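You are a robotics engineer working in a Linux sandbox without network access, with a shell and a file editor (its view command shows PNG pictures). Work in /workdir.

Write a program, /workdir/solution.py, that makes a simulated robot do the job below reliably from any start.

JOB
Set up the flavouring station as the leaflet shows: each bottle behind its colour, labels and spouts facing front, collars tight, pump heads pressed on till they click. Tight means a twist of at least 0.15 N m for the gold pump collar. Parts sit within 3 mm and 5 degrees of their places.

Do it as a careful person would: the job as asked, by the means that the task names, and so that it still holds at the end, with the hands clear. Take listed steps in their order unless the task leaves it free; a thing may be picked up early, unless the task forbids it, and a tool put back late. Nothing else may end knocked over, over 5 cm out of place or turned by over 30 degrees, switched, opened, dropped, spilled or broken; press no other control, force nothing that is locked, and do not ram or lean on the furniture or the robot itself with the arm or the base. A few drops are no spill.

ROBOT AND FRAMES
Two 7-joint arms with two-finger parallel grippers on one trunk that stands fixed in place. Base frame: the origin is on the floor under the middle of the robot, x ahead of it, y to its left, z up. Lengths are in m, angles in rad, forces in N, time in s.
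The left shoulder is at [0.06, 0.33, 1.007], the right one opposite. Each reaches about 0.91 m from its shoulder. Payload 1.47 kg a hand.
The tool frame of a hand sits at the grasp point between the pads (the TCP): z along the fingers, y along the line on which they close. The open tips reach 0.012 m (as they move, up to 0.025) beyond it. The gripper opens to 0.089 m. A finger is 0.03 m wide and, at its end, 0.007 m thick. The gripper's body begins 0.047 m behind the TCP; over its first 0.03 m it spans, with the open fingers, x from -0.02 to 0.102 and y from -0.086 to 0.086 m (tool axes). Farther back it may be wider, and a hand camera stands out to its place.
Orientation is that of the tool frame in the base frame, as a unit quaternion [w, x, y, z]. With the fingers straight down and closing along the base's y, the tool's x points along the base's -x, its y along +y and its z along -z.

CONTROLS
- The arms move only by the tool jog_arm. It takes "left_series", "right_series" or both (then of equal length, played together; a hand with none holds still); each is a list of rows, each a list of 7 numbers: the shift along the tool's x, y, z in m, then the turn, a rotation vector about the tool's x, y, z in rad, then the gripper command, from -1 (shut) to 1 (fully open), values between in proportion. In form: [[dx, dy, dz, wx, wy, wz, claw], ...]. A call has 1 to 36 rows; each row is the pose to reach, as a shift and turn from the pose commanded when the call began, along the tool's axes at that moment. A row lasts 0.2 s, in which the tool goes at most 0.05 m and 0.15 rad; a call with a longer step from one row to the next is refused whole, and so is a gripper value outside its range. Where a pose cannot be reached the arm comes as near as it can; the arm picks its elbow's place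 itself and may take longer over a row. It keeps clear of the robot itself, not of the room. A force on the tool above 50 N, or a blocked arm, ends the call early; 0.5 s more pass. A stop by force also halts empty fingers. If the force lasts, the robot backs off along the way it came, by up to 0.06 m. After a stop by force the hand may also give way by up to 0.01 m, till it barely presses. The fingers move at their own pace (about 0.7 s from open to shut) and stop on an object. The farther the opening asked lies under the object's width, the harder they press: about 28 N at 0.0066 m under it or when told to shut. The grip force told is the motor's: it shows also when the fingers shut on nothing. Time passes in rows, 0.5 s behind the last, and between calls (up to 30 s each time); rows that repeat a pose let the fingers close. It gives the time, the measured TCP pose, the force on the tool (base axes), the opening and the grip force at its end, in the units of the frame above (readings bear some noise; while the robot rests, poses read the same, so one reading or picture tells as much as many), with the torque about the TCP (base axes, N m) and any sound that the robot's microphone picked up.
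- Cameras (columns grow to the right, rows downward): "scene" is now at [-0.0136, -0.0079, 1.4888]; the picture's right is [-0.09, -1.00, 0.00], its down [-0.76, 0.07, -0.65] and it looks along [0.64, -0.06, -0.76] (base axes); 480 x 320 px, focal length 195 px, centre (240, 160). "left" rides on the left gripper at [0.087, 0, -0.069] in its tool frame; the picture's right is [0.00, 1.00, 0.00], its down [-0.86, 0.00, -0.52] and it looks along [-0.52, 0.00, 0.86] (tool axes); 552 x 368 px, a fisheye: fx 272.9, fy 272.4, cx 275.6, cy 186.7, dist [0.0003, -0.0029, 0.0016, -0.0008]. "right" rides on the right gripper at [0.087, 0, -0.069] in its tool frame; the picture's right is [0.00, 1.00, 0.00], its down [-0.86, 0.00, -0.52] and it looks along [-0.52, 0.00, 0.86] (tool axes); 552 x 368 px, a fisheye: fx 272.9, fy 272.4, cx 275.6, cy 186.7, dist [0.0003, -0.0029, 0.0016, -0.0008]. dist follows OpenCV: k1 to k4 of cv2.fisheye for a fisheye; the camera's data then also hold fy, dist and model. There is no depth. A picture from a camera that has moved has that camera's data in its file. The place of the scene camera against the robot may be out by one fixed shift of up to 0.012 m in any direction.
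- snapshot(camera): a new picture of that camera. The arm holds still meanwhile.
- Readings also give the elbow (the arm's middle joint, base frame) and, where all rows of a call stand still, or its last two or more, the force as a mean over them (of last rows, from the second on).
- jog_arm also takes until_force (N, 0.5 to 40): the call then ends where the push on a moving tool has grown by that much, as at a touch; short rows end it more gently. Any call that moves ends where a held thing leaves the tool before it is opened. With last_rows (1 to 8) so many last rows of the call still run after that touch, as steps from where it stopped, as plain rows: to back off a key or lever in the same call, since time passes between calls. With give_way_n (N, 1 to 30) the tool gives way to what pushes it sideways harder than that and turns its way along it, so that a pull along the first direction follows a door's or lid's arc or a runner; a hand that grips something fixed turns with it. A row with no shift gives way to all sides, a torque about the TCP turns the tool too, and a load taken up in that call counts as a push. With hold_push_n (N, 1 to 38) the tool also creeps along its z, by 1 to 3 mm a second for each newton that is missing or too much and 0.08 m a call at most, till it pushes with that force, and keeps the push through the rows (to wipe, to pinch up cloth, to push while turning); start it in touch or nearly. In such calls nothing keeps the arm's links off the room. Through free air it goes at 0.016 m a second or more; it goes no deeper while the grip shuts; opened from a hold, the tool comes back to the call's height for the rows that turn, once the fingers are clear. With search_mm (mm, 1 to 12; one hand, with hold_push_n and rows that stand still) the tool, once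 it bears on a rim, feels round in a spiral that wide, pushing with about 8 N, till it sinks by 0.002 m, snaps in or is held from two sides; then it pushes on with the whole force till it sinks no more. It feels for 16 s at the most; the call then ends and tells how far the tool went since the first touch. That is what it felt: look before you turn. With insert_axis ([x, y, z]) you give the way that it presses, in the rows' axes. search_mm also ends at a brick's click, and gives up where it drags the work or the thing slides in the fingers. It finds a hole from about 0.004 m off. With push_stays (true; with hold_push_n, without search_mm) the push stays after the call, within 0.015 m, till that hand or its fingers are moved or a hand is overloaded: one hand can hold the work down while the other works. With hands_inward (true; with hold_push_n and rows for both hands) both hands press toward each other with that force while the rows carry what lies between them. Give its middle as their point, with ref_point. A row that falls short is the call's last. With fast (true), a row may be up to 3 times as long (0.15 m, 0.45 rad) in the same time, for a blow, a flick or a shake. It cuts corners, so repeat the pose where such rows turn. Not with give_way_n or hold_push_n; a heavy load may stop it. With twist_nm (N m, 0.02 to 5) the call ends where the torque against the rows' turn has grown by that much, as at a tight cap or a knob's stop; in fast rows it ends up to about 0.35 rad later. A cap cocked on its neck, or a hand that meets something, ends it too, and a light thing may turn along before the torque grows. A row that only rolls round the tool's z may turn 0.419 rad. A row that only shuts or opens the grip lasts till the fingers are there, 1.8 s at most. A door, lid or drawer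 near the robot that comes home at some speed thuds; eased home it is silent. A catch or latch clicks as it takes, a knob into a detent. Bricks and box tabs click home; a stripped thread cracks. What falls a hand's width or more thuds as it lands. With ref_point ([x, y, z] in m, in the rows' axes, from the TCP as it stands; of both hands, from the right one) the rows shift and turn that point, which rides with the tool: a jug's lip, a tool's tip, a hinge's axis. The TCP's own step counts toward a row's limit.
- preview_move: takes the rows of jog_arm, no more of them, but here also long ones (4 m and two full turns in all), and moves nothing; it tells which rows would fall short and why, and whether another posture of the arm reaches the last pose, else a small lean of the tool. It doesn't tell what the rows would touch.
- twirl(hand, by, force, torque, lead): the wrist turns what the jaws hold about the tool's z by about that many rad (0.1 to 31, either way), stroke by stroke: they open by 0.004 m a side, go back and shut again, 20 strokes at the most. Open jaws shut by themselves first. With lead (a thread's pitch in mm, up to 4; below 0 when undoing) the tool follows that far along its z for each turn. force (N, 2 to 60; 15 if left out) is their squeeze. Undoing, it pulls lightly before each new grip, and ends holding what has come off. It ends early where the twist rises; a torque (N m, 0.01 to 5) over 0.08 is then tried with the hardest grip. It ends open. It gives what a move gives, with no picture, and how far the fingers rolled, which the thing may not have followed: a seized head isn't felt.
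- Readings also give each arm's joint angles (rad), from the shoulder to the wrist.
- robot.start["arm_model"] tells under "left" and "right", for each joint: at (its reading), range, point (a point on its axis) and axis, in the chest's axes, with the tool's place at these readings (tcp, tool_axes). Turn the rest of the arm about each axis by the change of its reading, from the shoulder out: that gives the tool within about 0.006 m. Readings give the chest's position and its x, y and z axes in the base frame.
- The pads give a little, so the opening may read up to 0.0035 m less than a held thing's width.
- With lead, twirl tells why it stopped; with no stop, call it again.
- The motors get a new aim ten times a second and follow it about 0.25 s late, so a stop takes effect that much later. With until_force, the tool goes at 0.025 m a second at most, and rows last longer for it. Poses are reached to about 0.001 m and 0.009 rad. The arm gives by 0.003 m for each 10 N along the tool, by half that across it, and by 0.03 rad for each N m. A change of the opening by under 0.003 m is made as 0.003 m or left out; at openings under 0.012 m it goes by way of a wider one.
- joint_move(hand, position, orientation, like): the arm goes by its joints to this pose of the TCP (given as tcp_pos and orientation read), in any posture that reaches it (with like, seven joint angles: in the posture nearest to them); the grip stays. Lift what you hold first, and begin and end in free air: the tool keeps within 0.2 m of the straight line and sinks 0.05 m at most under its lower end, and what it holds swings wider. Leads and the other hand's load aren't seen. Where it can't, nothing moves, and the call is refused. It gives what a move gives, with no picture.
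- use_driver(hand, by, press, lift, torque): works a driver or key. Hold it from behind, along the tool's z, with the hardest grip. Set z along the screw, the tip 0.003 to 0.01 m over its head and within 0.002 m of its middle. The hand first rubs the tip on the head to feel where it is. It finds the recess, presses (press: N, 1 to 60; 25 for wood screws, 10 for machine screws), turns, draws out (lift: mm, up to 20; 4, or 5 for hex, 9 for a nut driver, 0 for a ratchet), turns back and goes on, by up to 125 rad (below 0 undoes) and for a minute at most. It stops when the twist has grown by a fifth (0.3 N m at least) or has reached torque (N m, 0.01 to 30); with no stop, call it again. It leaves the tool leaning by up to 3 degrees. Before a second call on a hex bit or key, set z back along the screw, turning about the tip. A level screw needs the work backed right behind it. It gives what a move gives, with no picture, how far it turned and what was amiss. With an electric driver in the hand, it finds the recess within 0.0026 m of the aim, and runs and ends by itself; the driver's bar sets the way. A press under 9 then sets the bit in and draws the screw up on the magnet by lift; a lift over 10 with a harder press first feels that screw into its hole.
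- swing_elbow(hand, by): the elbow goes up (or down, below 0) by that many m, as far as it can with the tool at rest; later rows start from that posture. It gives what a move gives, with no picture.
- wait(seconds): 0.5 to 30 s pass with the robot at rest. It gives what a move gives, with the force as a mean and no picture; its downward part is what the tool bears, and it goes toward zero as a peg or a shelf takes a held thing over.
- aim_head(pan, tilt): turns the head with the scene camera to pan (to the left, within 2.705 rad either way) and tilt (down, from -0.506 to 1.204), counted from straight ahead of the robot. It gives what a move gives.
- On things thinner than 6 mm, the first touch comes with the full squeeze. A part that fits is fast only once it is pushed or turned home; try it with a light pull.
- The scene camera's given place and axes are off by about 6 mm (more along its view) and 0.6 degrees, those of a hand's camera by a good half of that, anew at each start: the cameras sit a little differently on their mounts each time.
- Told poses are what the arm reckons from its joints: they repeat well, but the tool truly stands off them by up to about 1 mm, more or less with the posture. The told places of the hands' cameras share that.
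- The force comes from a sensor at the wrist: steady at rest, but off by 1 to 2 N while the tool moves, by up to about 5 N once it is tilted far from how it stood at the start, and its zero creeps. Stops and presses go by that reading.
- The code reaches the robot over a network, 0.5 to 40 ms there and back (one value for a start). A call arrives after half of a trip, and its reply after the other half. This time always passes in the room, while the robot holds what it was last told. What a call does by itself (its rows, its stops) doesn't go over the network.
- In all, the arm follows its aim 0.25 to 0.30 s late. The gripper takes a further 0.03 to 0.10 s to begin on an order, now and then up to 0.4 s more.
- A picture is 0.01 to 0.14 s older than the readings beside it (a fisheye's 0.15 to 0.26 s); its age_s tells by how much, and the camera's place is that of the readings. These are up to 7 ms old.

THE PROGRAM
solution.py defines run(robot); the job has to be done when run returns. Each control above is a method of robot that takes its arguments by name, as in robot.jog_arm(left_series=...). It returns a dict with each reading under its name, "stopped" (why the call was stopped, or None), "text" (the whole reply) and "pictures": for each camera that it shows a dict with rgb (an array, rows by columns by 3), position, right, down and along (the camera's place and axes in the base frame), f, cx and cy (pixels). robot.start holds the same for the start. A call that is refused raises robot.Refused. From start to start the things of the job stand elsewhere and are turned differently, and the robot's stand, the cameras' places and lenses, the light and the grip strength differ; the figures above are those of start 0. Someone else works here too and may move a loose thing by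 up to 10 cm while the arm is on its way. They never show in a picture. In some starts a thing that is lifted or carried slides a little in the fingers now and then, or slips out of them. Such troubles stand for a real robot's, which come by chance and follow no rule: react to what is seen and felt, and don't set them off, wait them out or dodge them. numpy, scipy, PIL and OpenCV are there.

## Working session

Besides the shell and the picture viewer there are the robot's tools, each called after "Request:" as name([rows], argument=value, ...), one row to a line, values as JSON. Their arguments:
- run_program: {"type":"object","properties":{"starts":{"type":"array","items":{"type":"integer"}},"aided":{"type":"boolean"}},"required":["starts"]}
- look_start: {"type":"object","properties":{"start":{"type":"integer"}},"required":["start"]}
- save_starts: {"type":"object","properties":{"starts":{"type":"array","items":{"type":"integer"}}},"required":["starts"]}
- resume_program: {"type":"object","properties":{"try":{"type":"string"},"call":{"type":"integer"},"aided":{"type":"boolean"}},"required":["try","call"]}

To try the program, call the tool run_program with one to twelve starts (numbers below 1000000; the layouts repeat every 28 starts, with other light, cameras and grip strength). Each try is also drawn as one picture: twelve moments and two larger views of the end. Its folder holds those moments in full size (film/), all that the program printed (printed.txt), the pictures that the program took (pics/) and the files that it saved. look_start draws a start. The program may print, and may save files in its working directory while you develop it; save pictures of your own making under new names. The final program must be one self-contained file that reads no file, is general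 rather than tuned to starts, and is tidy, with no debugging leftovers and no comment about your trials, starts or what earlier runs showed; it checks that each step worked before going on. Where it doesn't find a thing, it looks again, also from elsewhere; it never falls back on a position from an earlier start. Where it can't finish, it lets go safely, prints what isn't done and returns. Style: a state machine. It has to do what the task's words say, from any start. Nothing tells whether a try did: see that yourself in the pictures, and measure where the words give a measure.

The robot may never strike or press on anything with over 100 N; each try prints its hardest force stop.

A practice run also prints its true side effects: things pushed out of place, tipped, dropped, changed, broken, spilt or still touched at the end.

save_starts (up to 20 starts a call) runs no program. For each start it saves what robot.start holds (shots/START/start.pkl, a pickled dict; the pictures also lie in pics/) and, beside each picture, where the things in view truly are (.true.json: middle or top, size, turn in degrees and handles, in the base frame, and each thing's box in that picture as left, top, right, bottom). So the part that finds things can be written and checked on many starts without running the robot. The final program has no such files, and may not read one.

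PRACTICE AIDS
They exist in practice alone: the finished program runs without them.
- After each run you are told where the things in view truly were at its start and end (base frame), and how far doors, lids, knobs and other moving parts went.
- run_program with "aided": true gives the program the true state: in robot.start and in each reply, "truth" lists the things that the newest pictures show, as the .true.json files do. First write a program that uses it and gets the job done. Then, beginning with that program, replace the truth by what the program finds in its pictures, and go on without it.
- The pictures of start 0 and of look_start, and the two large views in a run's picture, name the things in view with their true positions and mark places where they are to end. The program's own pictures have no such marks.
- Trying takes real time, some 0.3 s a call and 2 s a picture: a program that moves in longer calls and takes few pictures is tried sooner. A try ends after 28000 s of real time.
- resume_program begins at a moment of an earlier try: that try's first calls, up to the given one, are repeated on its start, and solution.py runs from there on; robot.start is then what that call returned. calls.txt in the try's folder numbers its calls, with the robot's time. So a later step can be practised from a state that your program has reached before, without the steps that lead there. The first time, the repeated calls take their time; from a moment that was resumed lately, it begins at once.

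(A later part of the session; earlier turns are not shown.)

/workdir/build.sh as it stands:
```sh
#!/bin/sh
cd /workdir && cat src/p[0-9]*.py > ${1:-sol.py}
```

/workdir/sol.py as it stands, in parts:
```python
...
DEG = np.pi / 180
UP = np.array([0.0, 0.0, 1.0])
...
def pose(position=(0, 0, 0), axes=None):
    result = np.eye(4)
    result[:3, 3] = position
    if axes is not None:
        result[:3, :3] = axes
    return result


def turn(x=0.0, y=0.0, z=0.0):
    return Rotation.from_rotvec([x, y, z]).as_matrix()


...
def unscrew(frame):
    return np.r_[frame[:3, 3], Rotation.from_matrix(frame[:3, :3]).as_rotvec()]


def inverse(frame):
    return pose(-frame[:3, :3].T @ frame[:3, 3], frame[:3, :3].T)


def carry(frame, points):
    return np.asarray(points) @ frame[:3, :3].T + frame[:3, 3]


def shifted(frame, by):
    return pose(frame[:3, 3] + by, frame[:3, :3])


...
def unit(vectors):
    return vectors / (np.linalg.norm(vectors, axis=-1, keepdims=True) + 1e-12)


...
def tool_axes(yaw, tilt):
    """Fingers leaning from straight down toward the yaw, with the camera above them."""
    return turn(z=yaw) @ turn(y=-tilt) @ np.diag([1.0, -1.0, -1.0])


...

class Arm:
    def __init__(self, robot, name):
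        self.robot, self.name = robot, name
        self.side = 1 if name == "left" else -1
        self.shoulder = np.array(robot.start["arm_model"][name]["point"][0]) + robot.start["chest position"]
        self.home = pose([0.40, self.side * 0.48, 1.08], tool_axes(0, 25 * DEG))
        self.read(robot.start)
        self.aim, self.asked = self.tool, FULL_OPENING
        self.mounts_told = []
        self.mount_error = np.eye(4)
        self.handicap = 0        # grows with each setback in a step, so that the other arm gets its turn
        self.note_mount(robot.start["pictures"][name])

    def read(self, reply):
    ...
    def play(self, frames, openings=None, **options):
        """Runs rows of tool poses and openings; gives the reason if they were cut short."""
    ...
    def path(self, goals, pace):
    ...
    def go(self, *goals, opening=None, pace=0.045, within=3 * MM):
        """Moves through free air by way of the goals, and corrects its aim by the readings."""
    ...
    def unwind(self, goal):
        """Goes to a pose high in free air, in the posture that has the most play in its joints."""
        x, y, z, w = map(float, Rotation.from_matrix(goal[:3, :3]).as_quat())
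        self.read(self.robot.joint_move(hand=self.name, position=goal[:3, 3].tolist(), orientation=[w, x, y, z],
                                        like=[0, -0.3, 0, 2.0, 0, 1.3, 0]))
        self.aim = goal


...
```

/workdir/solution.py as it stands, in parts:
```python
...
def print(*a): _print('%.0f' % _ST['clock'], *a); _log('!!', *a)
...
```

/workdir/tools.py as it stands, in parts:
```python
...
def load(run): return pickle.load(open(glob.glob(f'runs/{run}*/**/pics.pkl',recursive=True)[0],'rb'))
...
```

```bash
cd /workdir; python3 - <<'E'
s=open('src/p1_geometry.py').read()
s=s.replace("    return Rotation.from_rotvec([x, y, z]).as_matrix()","    return cv2.Rodrigues(np.array([x, y, z], float))[0]")
open('src/p1_geometry.py','w').write(s)
s=open('src/p4_arm.py').read()
s=s.replace('''class Arm:
''','''class Chain:
    """An arm's joints and links."""

    def __init__(self, model, chest):
        self.at, self.axes = np.array(model["at"]), unit(np.array(model["axis"]))
        self.points = np.add(model["point"], chest)
        self.end = pose(np.add(model["tcp"], chest), Rotation.from_matrix(np.transpose(model["tool_axes"])).as_matrix())

    def forward(self, joints):
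        """The tool's pose, and how it moves with each joint."""
        frame, points, axes = np.eye(4), [], []
        for point, axis, angle in zip(self.points, self.axes, joints - self.at):
            points.append(carry(frame, point))
            axes.append(frame[:3, :3] @ axis)
            swing = turn(*axis * angle)
            frame = frame @ pose(point - swing @ point, swing)
        tool = frame @ self.end
        return tool, np.hstack([np.cross(axes, tool[:3, 3] - points), axes]).T

    def solve(self, goal, joints, wanted, weights):
        """From the joints given, the posture for a tool pose that is nearest to the wanted one."""
        for round_ in range(40):
            tool, slopes = self.forward(joints)
            miss = np.r_[goal[:3, 3] - tool[:3, 3], unscrew(goal @ inverse(tool))[3:]]
            scale = np.array([300, 300, 300, 100, 100, 100])
            rows = np.vstack([scale[:, None] * slopes, np.diag(weights), np.eye(7)])
            step = np.linalg.lstsq(rows, np.r_[scale * miss, weights * (wanted - joints), np.zeros(7)], rcond=None)[0]
            joints = joints + step / max(np.abs(step).max() / 0.3, 1)
            if np.abs(step).max() < 0.002:
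                break
        return joints


class Arm:
''')
s=s.replace('''        self.shoulder = np.array(robot.start["arm_model"][name]["point"][0]) + robot.start["chest position"]
        self.home = pose([0.40, self.side * 0.48, 1.08]''','''        self.chain = Chain(robot.start["arm_model"][name], robot.start["chest position"])
        self.shoulder = self.chain.points[0]
        self.home = pose([0.42, self.side * 0.38, 1.08]''')
open('src/p4_arm.py','w').write(s)
E
./build.sh; cat > exp2.py <<'E'

def run(robot):
    import pickle
    np.set_printoptions(precision=2, suppress=True, linewidth=200)
    a = Arm(robot, 'right'); data = []
    a.go(shifted(a.aim, 0.0*UP)); a.unwind(a.home)
    clock = [0]
    def jm(goal, like):
        x, y, z, w = map(float, Rotation.from_matrix(goal[:3, :3]).as_quat())
        r = robot.joint_move(hand=a.name, position=goal[:3, 3].tolist(), orientation=[w, x, y, z], like=like.tolist()); j0 = a.joints
        a.read(r); a.aim = goal
        print('jm dt %.1f dq %.2f' % (r['clock'] - clock[0], np.abs(a.joints - j0).max()), 'off like', a.joints - like, 'miss', a.miss(goal) * [1e3, 57], 'fk', (a.chain.forward(a.joints)[0] - a.tool)[:3, 3] * 1e3); clock[0] = r['clock']
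    W = np.array([0, 0, 3, 0, 1, 0, 1.]); Z = np.zeros(7)
    def canon(goal): return a.chain.solve(goal, np.array([0, 0, 0, 2, 0, .3, 0.]), Z, W)
    poses = [pose((0.54, -0.205, 1.0), tool_axes(8*DEG, 15*DEG)), pose((0.624, -0.311, 1.0), tool_axes(90*DEG, 35*DEG)), pose((0.685, 0.1, 0.98), tool_axes(90*DEG, 35*DEG)),
             pose((0.68, -0.19, 1.0), tool_axes(60*DEG, 35*DEG)), pose((0.68, -0.19, 1.0), tool_axes(-30*DEG, 35*DEG)), pose((0.48, -0.4, 0.95), tool_axes(0*DEG, 30*DEG)), pose((0.72, 0.0, 1.0), tool_axes(25*DEG, 35*DEG))]
    for i in (0, 1, 3, 5):
        jm(poses[i], canon(poses[i])); print(canon(poses[i]))
        fr = a.path([poses[i + 1]], 0.045)
        for f in fr:
            j0 = a.joints; a.play([f]); data.append(('one', j0, [f], a.joints))
        print('single rows', a.joints)
        for f in fr[::-1][1:] + [poses[i]]:
            j0 = a.joints; a.play([f]); data.append(('one', j0, [f], a.joints))
        print('back', a.joints)
        jm(poses[i], canon(poses[i]))
        j0 = a.joints; a.play(fr); data.append(('many', j0, fr, a.joints)); print('many', a.joints)
        clock[0] = robot.wait(seconds=0.5)['clock']
        jm(poses[i + 1], canon(poses[i + 1]))
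        for k in range(2):
            g = shifted(a.aim, (-0.03, -0.05, 0)); jm(g, a.chain.solve(g, a.joints, a.joints, np.ones(7)))
    r = robot.swing_elbow(hand='right', by=-0.05); print(r['text'][-400:], r['right_joint angles'], r['clock'] - clock[0])
    r = robot.swing_elbow(hand='right', by=0.2); print(r['right_joint angles'], r['clock'] - clock[0])
    pickle.dump((data, robot.start['arm_model']), open('ik.pkl', 'wb'))
E
cat sol.py exp2.py > solution.py; python3 - <<'E'
from dev import *
s=pickle.load(open('shots/0/start.pkl','rb'))
c=Chain(s['arm_model']['right'],s['chest position'])
import time; t=time.time()
for g in [pose((0.54, -0.205, 1.0), tool_axes(8*DEG, 15*DEG)), pose((0.624, -0.311, 1.0), tool_axes(90*DEG, 35*DEG)), pose((0.685, 0.1, 0.98), tool_axes(90*DEG, 35*DEG)),pose((0.68, -0.19, 1.0), tool_axes(60*DEG, 35*DEG)), pose((0.68, -0.19, 1.0), tool_axes(-30*DEG, 35*DEG)), pose((0.48, -0.4, 0.95), tool_axes(0*DEG, 30*DEG))]:
    q=c.solve(g,np.array([0,0,0,2,0,.3,0.]),np.zeros(7),np.array([0,0,3,0,1,0,1.])); print(q,unscrew(inverse(g)@c.forward(q)[0])*1e3)
print(time.time()-t)
E
```

```text
[ 0.26 -0.12  0.    2.15 -0.04  0.84  0.15] [ 0.    0.   -0.    0.03 -0.   -0.02]
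[-0.25  0.37  0.06  1.55  0.59  1.39 -1.92] [ 0.03  0.03 -0.01  0.1  -0.16  0.19]
[ 0.42  0.92  0.09  0.8   0.51  1.18 -1.25] [ 0.05  0.04  0.    0.05 -0.2   0.13]
[ 0.04  0.3   0.06  1.72  0.65  0.85 -1.33] [ 0.05  0.   -0.01 -0.03 -0.27  0.13]
[ 0.39  0.28 -0.05  1.76 -0.64  0.79  1.25] [ 0.05  0.   -0.01  0.06 -0.28 -0.13]
[-0.13 -0.41 -0.05  2.71  0.21  0.34 -0.36] [ 0.01 -0.03 -0.01 -0.16 -0.06  0.04]
0.02635931968688965
```

```bash
cd /workdir && ls && wc -l src/*.py && cat exp2.py && cat src/p4_arm.py
```

```text
build.sh
dev.py
exp1.py
exp2.py
hooks.py
lg.sh
lib0.py
lib1.py
log.txt
mk.sh
pics
runs
shots
sol.py
solution.py
src
start0
t1.py
t2.py
t3.py
t4.py
t5.py
t6.py
t7.py
t8.py
t9.py
tools.py
v
  125 src/p1_geometry.py
   90 src/p2_shapes.py
  244 src/p3_vision.py
  180 src/p4_arm.py
   99 src/p5_plan.py
  438 src/p6_job.py
 1176 total

def run(robot):
    import pickle
    np.set_printoptions(precision=2, suppress=True, linewidth=200)
    a = Arm(robot, 'right'); data = []
    a.go(shifted(a.aim, 0.0*UP)); a.unwind(a.home)
    clock = [0]
    def jm(goal, like):
        x, y, z, w = map(float, Rotation.from_matrix(goal[:3, :3]).as_quat())
        r = robot.joint_move(hand=a.name, position=goal[:3, 3].tolist(), orientation=[w, x, y, z], like=like.tolist()); j0 = a.joints
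        a.read(r); a.aim = goal
        print('jm dt %.1f dq %.2f' % (r['clock'] - clock[0], np.abs(a.joints - j0).max()), 'off like', a.joints - like, 'miss', a.miss(goal) * [1e3, 57], 'fk', (a.chain.forward(a.joints)[0] - a.tool)[:3, 3] * 1e3); clock[0] = r['clock']
    W = np.array([0, 0, 3, 0, 1, 0, 1.]); Z = np.zeros(7)
    def canon(goal): return a.chain.solve(goal, np.array([0, 0, 0, 2, 0, .3, 0.]), Z, W)
    poses = [pose((0.54, -0.205, 1.0), tool_axes(8*DEG, 15*DEG)), pose((0.624, -0.311, 1.0), tool_axes(90*DEG, 35*DEG)), pose((0.685, 0.1, 0.98), tool_axes(90*DEG, 35*DEG)),
             pose((0.68, -0.19, 1.0), tool_axes(60*DEG, 35*DEG)), pose((0.68, -0.19, 1.0), tool_axes(-30*DEG, 35*DEG)), pose((0.48, -0.4, 0.95), tool_axes(0*DEG, 30*DEG)), pose((0.72, 0.0, 1.0), tool_axes(25*DEG, 35*DEG))]
    for i in (0, 1, 3, 5):
        jm(poses[i], canon(poses[i])); print(canon(poses[i]))
        fr = a.path([poses[i + 1]], 0.045)
        for f in fr:
            j0 = a.joints; a.play([f]); data.append(('one', j0, [f], a.joints))
        print('single rows', a.joints)
        for f in fr[::-1][1:] + [poses[i]]:
            j0 = a.joints; a.play([f]); data.append(('one', j0, [f], a.joints))
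        print('back', a.joints)
        jm(poses[i], canon(poses[i]))
        j0 = a.joints; a.play(fr); data.append(('many', j0, fr, a.joints)); print('many', a.joints)
        clock[0] = robot.wait(seconds=0.5)['clock']
        jm(poses[i + 1], canon(poses[i + 1]))
        for k in range(2):
            g = shifted(a.aim, (-0.03, -0.05, 0)); jm(g, a.chain.solve(g, a.joints, a.joints, np.ones(7)))
    r = robot.swing_elbow(hand='right', by=-0.05); print(r['text'][-400:], r['right_joint angles'], r['clock'] - clock[0])
    r = robot.swing_elbow(hand='right', by=0.2); print(r['right_joint angles'], r['clock'] - clock[0])
    pickle.dump((data, robot.start['arm_model']), open('ik.pkl', 'wb'))


# ---------------------------------------------------------------- moving

FULL_OPENING = 0.0888
SHUT = 0.0
MOST_ROWS = 36


class Trouble(Exception):
    """Something did not go as planned."""


def tool_axes(yaw, tilt):
    """Fingers leaning from straight down toward the yaw, with the camera above them."""
    return turn(z=yaw) @ turn(y=-tilt) @ np.diag([1.0, -1.0, -1.0])


def ahead(tool):
    """The level direction in which a tool leans."""
    return np.cross(UP, tool[:3, 1])


def between(start, goal, shares):
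    swing = Rotation.from_matrix(goal[:3, :3] @ start[:3, :3].T).as_rotvec()
    return [pose(start[:3, 3] + share * (goal[:3, 3] - start[:3, 3]), turn(*share * swing) @ start[:3, :3])
            for share in shares]


def about(point, angle):
    """The turn about the upright through a point."""
    return pose(point) @ pose(axes=turn(z=angle)) @ pose(-np.asarray(point))


class Chain:
    """An arm's joints and links."""

    def __init__(self, model, chest):
        self.at, self.axes = np.array(model["at"]), unit(np.array(model["axis"]))
        self.points = np.add(model["point"], chest)
        self.end = pose(np.add(model["tcp"], chest), Rotation.from_matrix(np.transpose(model["tool_axes"])).as_matrix())

    def forward(self, joints):
        """The tool's pose, and how it moves with each joint."""
        frame, points, axes = np.eye(4), [], []
        for point, axis, angle in zip(self.points, self.axes, joints - self.at):
            points.append(carry(frame, point))
            axes.append(frame[:3, :3] @ axis)
            swing = turn(*axis * angle)
            frame = frame @ pose(point - swing @ point, swing)
        tool = frame @ self.end
        return tool, np.hstack([np.cross(axes, tool[:3, 3] - points), axes]).T

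    def solve(self, goal, joints, wanted, weights):
        """From the joints given, the posture for a tool pose that is nearest to the wanted one."""
        for round_ in range(40):
            tool, slopes = self.forward(joints)
            miss = np.r_[goal[:3, 3] - tool[:3, 3], unscrew(goal @ inverse(tool))[3:]]
            scale = np.array([300, 300, 300, 100, 100, 100])
            rows = np.vstack([scale[:, None] * slopes, np.diag(weights), np.eye(7)])
            step = np.linalg.lstsq(rows, np.r_[scale * miss, weights * (wanted - joints), np.zeros(7)], rcond=None)[0]
            joints = joints + step / max(np.abs(step).max() / 0.3, 1)
            if np.abs(step).max() < 0.002:
                break
        return joints


class Arm:
    def __init__(self, robot, name):
        self.robot, self.name = robot, name
        self.side = 1 if name == "left" else -1
        self.chain = Chain(robot.start["arm_model"][name], robot.start["chest position"])
        self.shoulder = self.chain.points[0]
        self.home = pose([0.42, self.side * 0.38, 1.08], tool_axes(0, 25 * DEG))
        self.read(robot.start)
        self.aim, self.asked = self.tool, FULL_OPENING
        self.mounts_told = []
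        self.mount_error = np.eye(4)
        self.handicap = 0        # grows with each setback in a step, so that the other arm gets its turn
        self.note_mount(robot.start["pictures"][name])

    def read(self, reply):
        w, x, y, z = reply[f"{self.name}_orientation"]
        self.tool = pose(reply[f"{self.name}_tcp_pos"], Rotation.from_quat([x, y, z, w]).as_matrix())
        self.opening = reply[f"{self.name}_opening"]
        self.force = np.array(reply[f"{self.name}_wrist_force"])
        self.torque = np.array(reply[f"{self.name}_ft_torque"])
        self.joints = np.array(reply[f"{self.name}_joint angles"])
        self.heard = str(reply.get("heard") or "")

    def note_mount(self, picture):
        self.mounts_told.append(unscrew(inverse(self.tool) @ camera_pose(picture)))
        self.mount_told = screw(np.median(self.mounts_told, axis=0))

    @property
    def mount(self):
        return self.mount_told @ self.mount_error

    def snapshot(self):
        picture = self.robot.snapshot(camera=self.name)["pictures"][self.name]
        self.note_mount(picture)
        return picture

    def view(self, picture=None):
        return View(picture or self.snapshot(), self.mount_told, self.mount, round(self.opening, 4))

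    def facing(self, target, yaw, tilt, distance):
        """The tool pose from which the camera looks at a point."""
        axes = tool_axes(yaw, tilt)
        return pose(target - axes @ carry(self.mount, [0, 0, distance]), axes)

    def slack(self, tool):
        """How much reach is left at a pose."""
        wrist = tool[:3, 3] - 0.2468 * tool[:3, 2] - self.shoulder
        along = wrist @ tool[:3, 2]
        across = np.sqrt(max(wrist @ wrist - along ** 2, 0))
        return min(0.649 - np.hypot(along, across - 0.076), np.linalg.norm(wrist) - 0.26)

    def play(self, frames, openings=None, **options):
        """Runs rows of tool poses and openings; gives the reason if they were cut short."""
        openings = openings or [self.asked] * len(frames)
        for first in range(0, len(frames), MOST_ROWS):
            chunk = list(zip(frames, openings))[first:first + MOST_ROWS]
            rows = [[*map(float, unscrew(inverse(self.aim) @ frame)), min(2 * opening / FULL_OPENING - 1, 1)]
                    for frame, opening in chunk]
            reply = self.robot.jog_arm(**{f"{self.name}_series": rows}, **options)
            self.read(reply)
            self.aim, self.asked = chunk[-1]
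            astray = np.linalg.norm(self.aim[:3, 3] - self.tool[:3, 3]) > 15 * MM
            if reply["stopped"] or astray or "hold_push_n" in options:
                self.aim = self.tool
            if reply["stopped"]:
                return reply["stopped"]
        return None

    def path(self, goals, pace):
        frames, start = [], self.aim
        for goal in goals:
            move = unscrew(inverse(start) @ goal)
            count = int(1.3 * max(np.linalg.norm(move[:3]) / pace, np.linalg.norm(move[3:]) / 0.14)) + 1
            even = np.arange(1, count + 1) / count
            frames += between(start, goal, even - 0.3 * np.sin(2 * np.pi * even) / (2 * np.pi)) + [goal]
            start = goal
        return frames

    def miss(self, goal):
        """How far, and by what angle, the tool is from a pose."""
        return np.linalg.norm(unscrew(inverse(goal) @ self.tool).reshape(2, 3), axis=1)

    def go(self, *goals, opening=None, pace=0.045, within=3 * MM):
        """Moves through free air by way of the goals, and corrects its aim by the readings."""
        frames = self.path(goals, pace) + [goals[-1]]
        for _ in range(3):
            stop = self.play(frames, [self.asked if opening is None else opening] * len(frames))
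            if stop:
                raise Trouble(f"the {self.name} hand was stopped: {stop}")
            way, angle = self.miss(goals[-1])
            self.aim = between(self.aim, self.tool, [0.5])[0]
            if way < within and angle < 6 * within:
                return
            frames = self.path(goals[-1:], pace)
        if way > 3 * MM or angle > 2 * DEG:
            self.aim = self.tool
            raise Trouble(f"the {self.name} hand does not reach its goal")

    def feel(self, way, force, step=2 * MM):
        """Moves along a way till it meets something; tells whether it did."""
        count = int(np.linalg.norm(way) / step) + 1
        frames = between(self.aim, shifted(self.aim, way), np.arange(1, count + 1) / count)
        return self.play(frames, until_force=force) is not None

    def fingers(self, opening):
        return self.play([self.aim] * 2, [opening] * 2)

    def unwind(self, goal):
        """Goes to a pose high in free air, in the posture that has the most play in its joints."""
        x, y, z, w = map(float, Rotation.from_matrix(goal[:3, :3]).as_quat())
        self.read(self.robot.joint_move(hand=self.name, position=goal[:3, 3].tolist(), orientation=[w, x, y, z],
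                                        like=[0, -0.3, 0, 2.0, 0, 1.3, 0]))
        self.aim = goal
```

```bash
cd /workdir && cat src/p1_geometry.py src/p2_shapes.py src/p5_plan.py
```

```text
"""Sets up the flavouring station: pan, grate, bottles, pumps, collars and heads, in the leaflet's order."""
from copy import copy
from dataclasses import dataclass
from functools import lru_cache

import cv2
import numpy as np
from scipy.spatial import ConvexHull
from scipy.spatial.transform import Rotation

MM = 0.001
DEG = np.pi / 180
UP = np.array([0.0, 0.0, 1.0])


# ---------------------------------------------------------------- poses (4 x 4 matrices)

def pose(position=(0, 0, 0), axes=None):
    result = np.eye(4)
    result[:3, 3] = position
    if axes is not None:
        result[:3, :3] = axes
    return result


def turn(x=0.0, y=0.0, z=0.0):
    return cv2.Rodrigues(np.array([x, y, z], float))[0]


def screw(six):
    """The pose made of a shift and a rotation vector."""
    return pose(six[:3], turn(*six[3:]))


def unscrew(frame):
    return np.r_[frame[:3, 3], Rotation.from_matrix(frame[:3, :3]).as_rotvec()]


def inverse(frame):
    return pose(-frame[:3, :3].T @ frame[:3, 3], frame[:3, :3].T)


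def carry(frame, points):
    return np.asarray(points) @ frame[:3, :3].T + frame[:3, 3]


def shifted(frame, by):
    return pose(frame[:3, 3] + by, frame[:3, :3])


def distance(a, b):
    return np.linalg.norm(a[:3, 3] - b[:3, 3])


def heading(frame):
    return np.arctan2(frame[1, 0] - frame[0, 1], frame[0, 0] + frame[1, 1])


def lean(frame):
    return np.arccos(np.clip(frame[2, 2], -1, 1))


def unit(vectors):
    return vectors / (np.linalg.norm(vectors, axis=-1, keepdims=True) + 1e-12)


# ---------------------------------------------------------------- shapes (given in mm)

class Solid:
    """A convex piece of a thing. Its look names the colour that tells it from its surroundings."""

    def __init__(self, corners, look=None):
        corners = np.array(corners, float) * MM
        hull = ConvexHull(corners)
        self.look = look
        self.planes = np.unique(hull.equations.round(7), axis=0)
        self.centre = (corners.min(0) + corners.max(0)) / 2
        self.radius = np.linalg.norm(corners - self.centre, axis=1).max()
        rows = []
        for face, others in enumerate(hull.neighbors):
            for corner, other in enumerate(others):
                normals = hull.equations[[face, other], :3]
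                if face < other and normals[0] @ normals[1] < 0.9999:
                    a, b = corners[np.delete(hull.simplices[face], corner)]
                    count = max(1, round(np.linalg.norm(b - a) / (2.5 * MM)))
                    rows += [(a + (b - a) * (k + 0.5) / count, unit(b - a), *normals) for k in range(count)]
        self.marks = np.array(rows).transpose(1, 0, 2)
        self.points = self.marks[0]

    def entry(self, eye, rays):
        """How far each ray runs before it enters the solid."""
        depth = np.full(len(rays), np.inf)
        offset = self.centre - eye
        near = offset @ offset - (rays @ offset) ** 2 < self.radius ** 2
        slope = rays[near] @ self.planes[:, :3].T
        reach = -(self.planes[:, :3] @ eye + self.planes[:, 3]) / np.where(slope == 0, 1e-12, slope)
        enter = np.where(slope < 0, reach, -np.inf).max(1)
        leave = np.where(slope >= 0, reach, np.inf).min(1)
        depth[near] = np.where((enter < leave) & (enter > 0), enter, np.inf)
        return depth

    def gap(self, points):
        """A lower bound of the distance of the nearest point."""
        return (points @ self.planes[:, :3].T + self.planes[:, 3]).max(1).min()


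def box(xs, ys, zs, look=None):
    return Solid([(x, y, z) for x in xs for y in ys for z in zs], look)


def lathe(rings, look=None, sides=32):
    """A round solid from (diameter, height) pairs."""
    angles = np.arange(sides) * 2 * np.pi / sides
    return Solid([(d / 2 * np.cos(a), d / 2 * np.sin(a), z) for d, z in rings for a in angles], look)


def rod(diameter, low, high, look=None):
    return lathe([(diameter, low), (diameter, high)], look)


def slab(length, width, radius, zs, look=None):
    """A block with rounded upright edges."""
    angles = np.linspace(0, np.pi / 2, 4)
    return Solid([(sx * (length / 2 - radius + radius * np.cos(a)), sy * (width / 2 - radius + radius * np.sin(a)), z)
                  for a in angles for sx in (-1, 1) for sy in (-1, 1) for z in zs], look)


# Every thing has its origin under its middle, z up and, once it is in its place, x pointing away from the robot.
POCKETS = {"orange": 99, "green": 33, "red": -33, "blue": -99}

STAND = [box((-72, 72), (-138, 138), (0, 19), "wood"), box((2.3, 71.7), (-138, 138), (19, 46), "wood")]
STAND += [box((2.1, 10.9), (y - 17, y + 17), (31, 46.2), colour) for colour, y in POCKETS.items()]


def grate_shape(slots):
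    return [box((-22.2, 22.2), (-121.5, 121.5), (4, 10.5), "shiny"), rod(13, 10.5, 25, "shiny")] + [
        box((-19.3, 19.3), (8 * k + 1.8, 8 * k + 6.2), (9, 10.55), slots) for k in range(-15, 15)]


def bottle_shape(colour):
    return [slab(48.2, 48.2, 7.7, (45, 88.8), colour), box((-24.3, 0), (-15.2, 15.2), (53.3, 79.9), "white"),
            slab(47, 47, 7.7, (0, 45)), slab(48.2, 48.2, 7.7, (88.8, 99)), rod(27, 99, 124)]


def collar_shape(look):
    return [lathe([(35.5, 0), (35.5, 19), (31, 21)], look), rod(16.2, 20, 21.1)]


PAN_SHAPE = [box((-25.9, 25.9), (-124.9, 124.9), (0, 16), "black")]
PUMP_SHAPE = [rod(26.7, 113.2, 115.8, "white"), rod(15.7, 115.8, 130, "black"), rod(12.8, 130, 140.6, "black"),
              rod(6.6, 140.6, 150, "black"), rod(17, 72, 113), box((-2.5, 2.5), (-2.5, 2.5), (0, 72))]
HEAD_SHAPE = [rod(23.4, 0, 20, "black"), rod(25.5, 20, 22, "black"), box((-56, -46), (-3.3, 3.3), (6, 18)),
              Solid([(x, 3.3 * np.cos(a), z + 3.3 * np.sin(a)) for x, z in ((-48, 15.4), (0, 17.4))
                     for a in np.arange(12) * np.pi / 6], "black")]


@dataclass(eq=False)
class Kind:
    """What is known of a kind of part. Lengths are in mm, angles in degrees."""
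    name: str
    solids: list
    width: float              # between the pads
    opening: float            # of the fingers as they come and go
    pinch: tuple              # where the pads' lowest corner goes
    yaws: tuple               # of the hand against the part; none for a round part
    seat: tuple               # x and z of its place on the stand
    mouth: float              # how far above its place it can first catch on something
    home: float               # and how far above it, it is past all that
    approach: tuple           # how far before its place the hand stops for a first and a second look
    standoff: tuple           # how far back and up from the grasp the hand looks at it
    zone: tuple               # where, from the stand, it is looked for first
    rests: float = 4          # height of its foot over the table as it waits
    tilt: float = 35          # of the hand, where there is a choice
    afar: list = None         # its shape for the first search
    held: list = None         # its shape as the hand that holds it sees it


PAN = Kind("drip pan", PAN_SHAPE, 3, 18, (-24.5, 0, 8), (-90, 90), (-32, 12), 7, 3.5, (75, 0), (60, 130), (-110, -300),
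           tilt=20, held=PAN_SHAPE)
GRATE = Kind("grate", grate_shape("black"), 14, 34, (0, 0, 14), tuple(range(-45, 46, 5)), (-32, 16), 12, 4, (75, 0), (30, 75),
             (-200, -270), rests=11, tilt=30, afar=[box((-22, 22), (-121, 121), (4, 10.5), "ribbed")],
             held=grate_shape(None))
BOTTLES = {colour: Kind(f"{colour} bottle", bottle_shape(colour), 27, 47, (0, 0, 108), tuple(range(-45, 46, 5)),
                        (38, 12), 34, 15, (60,), (120, 35), (-60, 300)) for colour in POCKETS}
PUMP = Kind("pump", PUMP_SHAPE, 16, 40, (0, 0, 118.5), (), (38, 24), 112, 10, (60,), (35, 45), (-30, -300))
COLLAR = Kind("collar", collar_shape("gold"), 35, 48, (0, 0, 8.5), (), (38, 131), 43, 2.5, (100, 36), (35, 45), (-140, 300),
              held=collar_shape("shiny"))
HEAD = Kind("head", HEAD_SHAPE, 24, 38, (0, 0, 4), tuple(range(-15, 16, 5)), (38, 171), 3, 1.8, (100, 36), (50, 50), (-170, 300),
            held=HEAD_SHAPE)

THREAD_PITCH = 3 * MM
THREAD_LENGTH = 9 * MM
HEAD_TRAVEL = 8 * MM


def finger_tip(opening):
    """How far the finger tips stand out beyond the TCP."""
    return np.sqrt(0.055 ** 2 - (opening / 2 - 0.0089) ** 2) - 0.03004


@lru_cache(None)
def finger_shape(opening):
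    """The fingers and their links in the tool frame."""
    inner, tip = opening / 2 / MM, finger_tip(opening) / MM
    solids = []
    for side in (-1, 1):
        def piece(half, outline, look=None):
            return Solid([(x, side * (inner + y), tip + z) for x in (-half, half) for y, z in outline], look)
        solids += [piece(13.8, [(-0.2, -3.2), (1.8, -3.2), (1.8, -38.8), (-0.2, -38.8)], "black"),
                   piece(14.5, [(1.8, -2.1), (7.9, -2.1), (9.4, -40.8), (1.8, -40.8)], "black"),
                   piece(19, [(3, -41), (16, -40), (19, -48), (33, -57), (35, -66), (3, -66)])]
    return solids


HAND_BODY = [box((-20, 102), (-45, 45), (-80, -47)), box((-38, 38), (-55, 55), (-170, -75))]


# ---------------------------------------------------------------- planning

TILTS = np.arange(15, 56, 5) * DEG
YAWS = np.arange(-75, 76, 5) * DEG


def cloud(scene):
    return np.vstack([carry(frame, solid.points[::2]) for solids, frame in scene for solid in solids])


def grip_pose(kind, yaw, tilt):
    """The tool's pose in the frame of the part that it grips."""
    axes = tool_axes(yaw, tilt)
    return pose(np.multiply(kind.pinch, MM) - axes @ [-0.015, 0, finger_tip(kind.width * MM)], axes)


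def room(tool, opening, obstacles):
    """How near the hand comes to the obstacle points."""
    points = carry(inverse(tool), obstacles)
    return min(solid.gap(points) for solid in finger_shape(opening) + HAND_BODY)


def strain(arm, kind, tool, obstacles):
    """The cost of a tool pose: little reach left, little room round the hand, a wrist turned far aside,
    or an arm across the robot's chest."""
    slack = min(arm.slack(tool), arm.slack(shifted(tool, 0.08 * UP))) / MM
    if slack < 0:
        return 1e4 - slack
    gap = room(tool, kind.opening * MM, obstacles) / MM
    natural = unit((tool[:3, 3] - arm.shoulder) * (1, 1, 0))
    across = max(-arm.side * tool[1, 3] / MM, 0)
    return max(35 - slack, 0) ** 2 / 20 + max(8 - gap, 0) ** 2 + 10 * (1 - natural @ ahead(tool)) + (across / 50) ** 2


def near(obstacles, frame, kind):
    """Those obstacle points that a hand at a part could meet."""
    point = carry(frame, np.multiply(kind.pinch, MM))
    keep = (np.linalg.norm(obstacles - point, axis=1) < 0.24) & (obstacles[:, 2] > point[2] + 2 * MM)
    return np.vstack([obstacles[keep], point - UP])


def choose_grip(arms, kind, frame, seat, obstacles):
    """Chooses the arm, the tool's pose at the part, and its pose with the part in its place."""
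    ends = [(end, near(obstacles, end, kind)) for end in (frame, seat)]
    yaws = np.multiply(kind.yaws, DEG) if kind.yaws else YAWS
    options = []
    for arm in arms:
        for tilt in TILTS:
            grips = [grip_pose(kind, yaw, tilt) for yaw in yaws]
            costs = np.array([[strain(arm, kind, end @ grip, points) for grip in grips] for end, points in ends])
            take, put = (costs.sum(0).argmin(),) * 2 if kind.yaws else costs.argmin(1)
            cost = costs[0, take] + costs[1, put] + ((tilt / DEG - kind.tilt) / 8) ** 2 + arm.handicap
            options.append((cost, arm, grips[take], grips[put]))
    cost, *choice = min(options, key=lambda option: option[0])
    if cost > 1e4:
        raise Trouble(f"no arm reaches both the {kind.name} and its place")
    return choice


def choose_stroke(arm, collar, obstacles):
    """The tilt and the widest span of yaws through which the hand can turn a collar."""
    points = near(obstacles, collar, COLLAR)
    options = []
    for tilt in TILTS:
        tools = [collar @ grip_pose(COLLAR, yaw, tilt) for yaw in YAWS]
        margins = [min(arm.slack(tool) / 4, room(tool, COLLAR.opening * MM, points)) for tool in tools]
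        for low in range(len(YAWS)):
            for high in range(low + 4, min(low + 21, len(YAWS))):
                margin = min(margins[low:high + 1])
                options.append((min(margin, 4 * MM) / MM * 20 + high - low + min(margin, 0.01) * 100, tilt, YAWS[low], YAWS[high]))
    return max(options)[1:]


def route(start, goal, body, obstacles, floor):
    """The lowest of a few ways from one tool pose to another: up, across and down.
    The body is given as points in the tool frame."""
    cell, origin = 5 * MM, np.array([0.0, -1.0])
    heights = np.full((240, 400), floor, np.float32)

    def cells(points):
        return tuple(np.clip((points[:, :2] - origin) / cell, 0, np.subtract(heights.shape, 1)).astype(int).T)
    np.maximum.at(heights, cells(obstacles), obstacles[:, 2])
    heights = cv2.dilate(heights, cv2.getStructuringElement(cv2.MORPH_ELLIPSE, (7, 7)))
    (x0, y0, z0), (x1, y1, z1) = start[:3, 3], goal[:3, 3]
    options = []
    for lane in (None, min(x0, x1), min(x0, x1) - 0.06):
        corners = [] if lane is None else [pose((lane, y0, z0), start[:3, :3]), pose((lane, y1, z1), goal[:3, :3])]
        stops = [start, *corners, goal]
        height, length = max(z0, z1), 0
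        for a, b in zip(stops, stops[1:]):
            length += distance(a, b)
            for frame in between(a, b, np.linspace(0, 1, int(distance(a, b) / 0.015) + 3)):
                points = carry(frame, body)
                height = max(height, frame[2, 3] + (heights[cells(points)] - points[:, 2]).max() + 12 * MM)
        options.append((height + 0.15 * length, [shifted(stop, (height - stop[2, 3]) * UP) for stop in stops]))
    stops = [start] + min(options, key=lambda option: option[0])[1] + [goal]
    return [b for a, b in zip(stops, stops[1:-1]) if distance(a, b) > 2 * MM and distance(b, goal) > 2 * MM] + [goal]
```

```bash
cd /workdir && cat src/p3_vision.py
```

```text
# ---------------------------------------------------------------- seeing

def ribs(grey):
    """High where fine stripes cover an area, low at single edges."""
    ripple = cv2.GaussianBlur(np.abs(grey - cv2.GaussianBlur(grey, (0, 0), 2)), (0, 0), 1.5)
    return cv2.medianBlur((150 * np.tanh(ripple / 10)).astype(np.uint8), 25).astype(np.float32)


LOOKS = {
    "black": lambda r, g, b: -(r + g + b) / 3,
    "white": lambda r, g, b: (r + g + b) / 3,
    "wood": lambda r, g, b: r - b,
    "gold": lambda r, g, b: np.minimum(r, 1.4 * g) - b,
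    "orange": lambda r, g, b: 3 * np.minimum(r - g, g - b),
    "green": lambda r, g, b: g - np.maximum(r, b) + (g - r) / 2,
    "red": lambda r, g, b: r - g - np.abs(g - b),
    "blue": lambda r, g, b: b - np.maximum(r, g) + (b - r) / 2,
    "ribbed": lambda r, g, b: ribs(g),
    "shiny": lambda r, g, b: 0 * r,
    None: lambda r, g, b: 0 * r,
}
LOOK = {look: index for index, look in enumerate(LOOKS)}


def camera_pose(picture):
    axes = np.array([picture[key] for key in ("right", "down", "along")]).T
    return pose(picture["position"], Rotation.from_matrix(axes).as_matrix())


class View:
    """One picture of a hand camera, with a map for each look that is high where that look is."""

    def __init__(self, picture, told_mount, mount, opening):
        self.tool = camera_pose(picture) @ inverse(told_mount)
        self.camera = self.tool @ mount
        self.opening = opening
        self.focal = np.array([picture["f"], picture["fy"]])
        self.centre = np.array([picture["cx"], picture["cy"]]) - 0.5
        self.bend = np.r_[picture["dist"][::-1], 1]
        self.rgb = picture["rgb"]
        self.size = np.array(self.rgb.shape[1::-1])
        rgb = cv2.GaussianBlur(self.rgb.astype(np.float32), (0, 0), 0.6)
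        few = rgb[::4, ::4].reshape(-1, 3)
        grey = few[(few.min(1) > 0.7 * few.max(1)) & (few.min(1) > 50) & (few.max(1) < 250)]
        if len(grey) > 100:
            rgb /= np.median(grey / grey.mean(1, keepdims=True), axis=0)
        self.maps = np.array([look(*cv2.split(rgb)) for look in LOOKS.values()])
        self.free = self.free_area(finger_shape(opening), inverse(mount))

    def free_area(self, solids, frame):
        """The pixels inside the lens's circle that the hand does not cover."""
        covered = np.ones(self.rgb.shape[:2], np.uint8)
        cv2.circle(covered, tuple(map(int, self.centre)), int(0.98 * self.focal[0]), 0, -1)
        covered[:2] = covered[int(0.89 * self.size[1]):] = covered[:, :2] = covered[:, -2:] = 1
        for solid in solids:
            cv2.fillConvexPoly(covered, cv2.convexHull(self.pixels(carry(frame, solid.points)).round().astype(np.int32)), 1)
        return cv2.dilate(covered, np.ones((5, 5))) == 0

    def with_fingers(self):
        other = copy(self)
        other.free = self.free_area([], None)
        return other

    def pixels(self, points):
        """Where points of the camera's frame lie in the picture."""
        across = np.hypot(points[..., 0], points[..., 1]) + 1e-9
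        angle = np.arctan2(across, points[..., 2])
        return self.centre + self.focal * points[..., :2] * (angle * np.polyval(self.bend, angle ** 2) / across)[..., None]

    def rays(self, pixels):
        flat = (pixels - self.centre) / self.focal
        bent = np.linalg.norm(flat, axis=-1, keepdims=True) + 1e-9
        angle = bent / np.polyval(self.bend, bent ** 2)
        return np.concatenate([flat / bent * np.sin(angle), np.cos(angle)], axis=-1)

    def shows(self, pixels):
        nearest = np.clip(pixels + 0.5, 0, self.size - 1).astype(int)
        return self.free[nearest[..., 1], nearest[..., 0]]

    def sample(self, looks, pixels):
        pixels = np.clip(pixels, 0, self.size - 1.001)
        corner = pixels.astype(int)
        (u, v), (a, b) = np.moveaxis(corner, -1, 0), np.moveaxis(pixels - corner, -1, 0)
        return ((1 - b) * ((1 - a) * self.maps[looks, v, u] + a * self.maps[looks, v, u + 1])
                + b * ((1 - a) * self.maps[looks, v + 1, u] + a * self.maps[looks, v + 1, u + 1]))

    def light(self, pixels):
        return self.sample(LOOK["white"], pixels) + 20


def cast(scene, rays):
    """Depth and look of what each ray meets first. The scene lists (solids, pose in the camera's frame)."""
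    depths, looks = np.full(len(rays), np.inf), np.full(len(rays), LOOK[None])
    for solids, frame in scene:
        eye, local = inverse(frame)[:3, 3], rays @ frame[:3, :3]
        for solid in solids:
            depth = solid.entry(eye, local)
            looks[depth < depths] = LOOK[solid.look]
            depths = np.minimum(depth, depths)
    return depths, looks


def thinned(keep, most):
    chosen = np.flatnonzero(keep)
    return chosen[np.linspace(0, len(chosen) - 1, min(len(chosen), most)).astype(int)]


class Outline:
    """Marks along those edges of a thing at which the picture should change from one look to another."""

    def __init__(self, view, solids, frame, others=(), most=400):
        eye = inverse(frame)[:3, 3]
        points, tangents, normals_a, normals_b = np.concatenate([solid.marks for solid in solids], axis=1)
        front_a, front_b = (((eye - points) * normals).sum(1) > 0 for normals in (normals_a, normals_b))
        keep = (front_a != front_b) | (front_a & ((normals_a * normals_b).sum(1) < 0.8))
        keep = thinned(keep & view.shows(view.pixels(carry(frame, points))), 3 * most)
        points, tangents = points[keep], tangents[keep]
        pixels, normals, length = self.lines(view, frame, points, tangents)
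        probes = view.rays(np.vstack([pixels + k * normals for k in (0, -0.4, 0.4, -2, 2)]))
        depths, looks = (values.reshape(5, -1) for values in cast([(solids, frame), *others], probes))
        ranges = np.linalg.norm(carry(frame, points), axis=1)
        keep = (depths[0] > ranges - 0.7 * MM) & (length > 0.3 * view.focal[0] * MM / ranges)
        keep = thinned(keep & (looks[1] != looks[2]) & (looks[1:3] == looks[3:]).all(0), most)
        self.points, self.tangents, self.pixels, self.normals = points[keep], tangents[keep], pixels[keep], normals[keep]
        self.inner, self.outer = looks[1:3, keep]
        self.either_way = np.minimum(self.inner, self.outer) == LOOK["shiny"]
        self.inner[self.either_way] = LOOK["white"]
        crowding = np.exp(6 * ((self.normals @ self.normals.T) ** 2 - 1)).sum(1) ** -0.6
        self.weights = crowding / (crowding.sum() + 1e-9) * min(1, len(keep) / 15)

    @staticmethod
    def lines(view, frame, points, tangents):
        pixels = view.pixels(carry(frame, points))
        along = view.pixels(carry(frame, points + MM * tangents)) - pixels
        return pixels, unit(along) @ [[0, 1], [-1, 0]], np.linalg.norm(along, axis=1)

    def signal(self, view, pixels):
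        """What should fall across each mark, from its inner side to its outer."""
        return view.sample(self.inner, pixels) - view.sample(self.outer, pixels)

    def measure(self, view, reach):
        """Looks for each mark's edge within reach pixels; gives its offset along the normal and its clearness."""
        steps = np.arange(-reach - 1, reach + 1.01, 0.5)
        lines = self.pixels + steps[:, None, None] * self.normals
        aside = self.normals @ [[0, 1], [-1, 0]]
        profile = sum(self.signal(view, lines + k * aside) for k in (-1, 0, 1)) / 3
        fall = profile[:-2] - profile[2:]
        fall = np.where(self.either_way, np.abs(fall), fall)
        peak = (fall[1:-1] >= fall[:-2]) & (fall[1:-1] > fall[2:])
        best = (np.where(peak, fall[1:-1], 0) * np.exp(-0.5 * (steps[2:-2, None] / reach) ** 2)).argmax(0)
        marks = np.arange(len(best))
        before, at, after = (fall[best + k, marks] for k in range(3))
        offsets = steps[best + 2] + 0.25 * (after - before) / np.maximum(2 * at - before - after, 1e-6)
        clearness = np.clip(at / view.light(self.pixels) / 0.06 - 0.2, 0, 1) * peak[best, marks]
        return np.where(clearness > 0, offsets, 0), clearness

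    def agreement(self, view, frame, shifts, width):
        """How well the picture bears the outline out (at most 1) for each shift of the frame."""
        _, normals, _ = self.lines(view, frame, self.points, self.tangents)
        pixels = view.pixels(carry(frame, self.points) + shifts[:, None])
        fall = self.signal(view, pixels - width * normals) - self.signal(view, pixels + width * normals)
        fall = np.where(self.either_way, np.abs(fall), fall)
        shown = view.shows(pixels) * self.weights
        return (np.tanh(fall / view.light(pixels) / 0.2) * shown).sum(1) / np.maximum(shown.sum(1), 0.8)


def refine(sights, spread, reaches=(5, 3, 2, 2)):
    """Fits parameters so that modelled edges fall on the pictures' edges.

    Each sight is (view, solids, place, others): place(x) is the thing's pose in the camera's frame and others
    the scene round it. Spread is how far each parameter is expected to lie from zero.
    Gives the parameters and, for each sight, the share of marks that found their edge."""
    spread = np.array(spread, float)
    x = np.zeros(len(spread))
    for reach in reaches:
        outlines = [Outline(view, solids, place(x * spread), others) for view, solids, place, others in sights]
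        found = [outline.measure(sight[0], reach) for outline, sight in zip(outlines, sights)]
        clear = np.concatenate([clearness for _, clearness in found])
        trust = np.concatenate([np.full(len(c), min(1, 40 / max(len(c), 1)) / 0.3 ** 2) for _, c in found])

        def misses(x):
            return np.concatenate([((view.pixels(carry(place(x * spread), o.points)) - o.pixels) * o.normals).sum(1) - f[0]
                                   for (view, _, place, _), o, f in zip(sights, outlines, found)])
        start, miss = x, misses(x)
        slopes = np.array([(misses(x + 0.01 * step) - miss) / 0.01 for step in np.eye(len(x))]).T
        for scale in (reach, reach / 2, reach / 3, reach / 4, reach / 4):
            weights = trust * clear / (1 + ((miss + slopes @ (x - start)) / scale) ** 2) ** 2
            normal = slopes.T @ (weights[:, None] * slopes) + np.eye(len(x))
            x = np.linalg.solve(normal, slopes.T @ (weights * (slopes @ start - miss)))
    hits = np.split(clear * (np.abs(misses(x)) < 1), np.cumsum([len(o.points) for o in outlines])[:-1])
    return x * spread, [h @ o.weights for h, o in zip(hits, outlines)]


def sweep(view, solids, frame, radius, step, turns=(0,), others=()):
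    """Tries a thing at level shifts and turns round a pose; gives the agreement and the pose of the best."""
    to_camera = inverse(view.camera)
    outline = Outline(view, solids, to_camera @ frame, [(s, to_camera @ f) for s, f in others], most=90)
    if len(outline.points) < 10:
        return 0.0, frame
    grid = np.arange(-radius, radius + step / 2, step)
    shifts = np.array([(x, y, 0) for x in grid for y in grid])
    width = max(1.2, 0.7 * step * view.focal[0] / np.linalg.norm(frame[:3, 3] - view.camera[:3, 3]))
    frames = [pose(frame[:3, 3], turn(z=angle) @ frame[:3, :3]) for angle in turns]
    scores = np.array([outline.agreement(view, to_camera @ f, shifts @ to_camera[:3, :3].T, width) for f in frames])
    which, where = np.unravel_index(scores.argmax(), scores.shape)
    return scores[which, where], shifted(frames[which], shifts[where])


def fit(view, solids, frame, spread, others=(), reaches=(4, 3, 2, 2), middle=(0, 0, 0)):
    """Settles a thing on the picture's edges; gives the share of its edges found, and its pose.
    Spread is how far it may shift along and turn about its own axes (mm, degrees), at its middle."""
    def moved(x):
        return frame @ pose(middle) @ screw(x) @ pose(np.negative(middle))
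    to_camera = inverse(view.camera)
    sights = [(view, solids, lambda x: to_camera @ moved(x), [(s, to_camera @ f) for s, f in others])]
    x, shares = refine(sights, np.multiply(spread, [MM] * 3 + [DEG] * 3), reaches)
    return shares[0], moved(x)


def search(view, solids, centre, radius, yaws, most):
    """The likeliest poses of an upright thing whose foot is level with the centre and within the radius of it."""
    points = np.vstack([solid.points for solid in solids if solid.look])
    arm = np.linalg.norm(points[:, :2], axis=1).max()
    step, cell = (6 * MM, 48 * MM) if arm > 0.1 else (3 * MM, 30 * MM)
    turns = np.arange(-15 * DEG, 15.1 * DEG, min(1.3 * step / arm, 10 * DEG)) if yaws else [0]
    grid = np.arange(-radius, radius + cell, 2 * cell)
    spots = [centre + (x, y, 0) for x in grid for y in grid if np.hypot(x, y) < radius + cell]
    found = sorted((sweep(view, solids, pose(spot, turn(z=yaw * DEG)), cell, step, turns)
                    for spot in spots for yaw in yaws or [0]), key=lambda item: -item[0])
    poses = []
    for score, frame in found:
        if score > 0.4 and all(distance(frame, other) > 15 * MM for other in poses):
            poses.append(frame)
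    return poses[:most]


def fit_fingers(views, mount):
    """The shift of a camera on its mount at which the pictures show the open fingers."""
    fingers, across = finger_shape(views[0].opening), np.arange(-9, 9.1, 1.5)
    shifts = MM * np.array([(x, y, z) for x in across for y in across for z in 2 * across])
    scores = sum(Outline(view, fingers, inverse(mount)).agreement(view, inverse(mount), shifts, 2.5) for view in views)
    return pose(-shifts[scores.argmax()])
```

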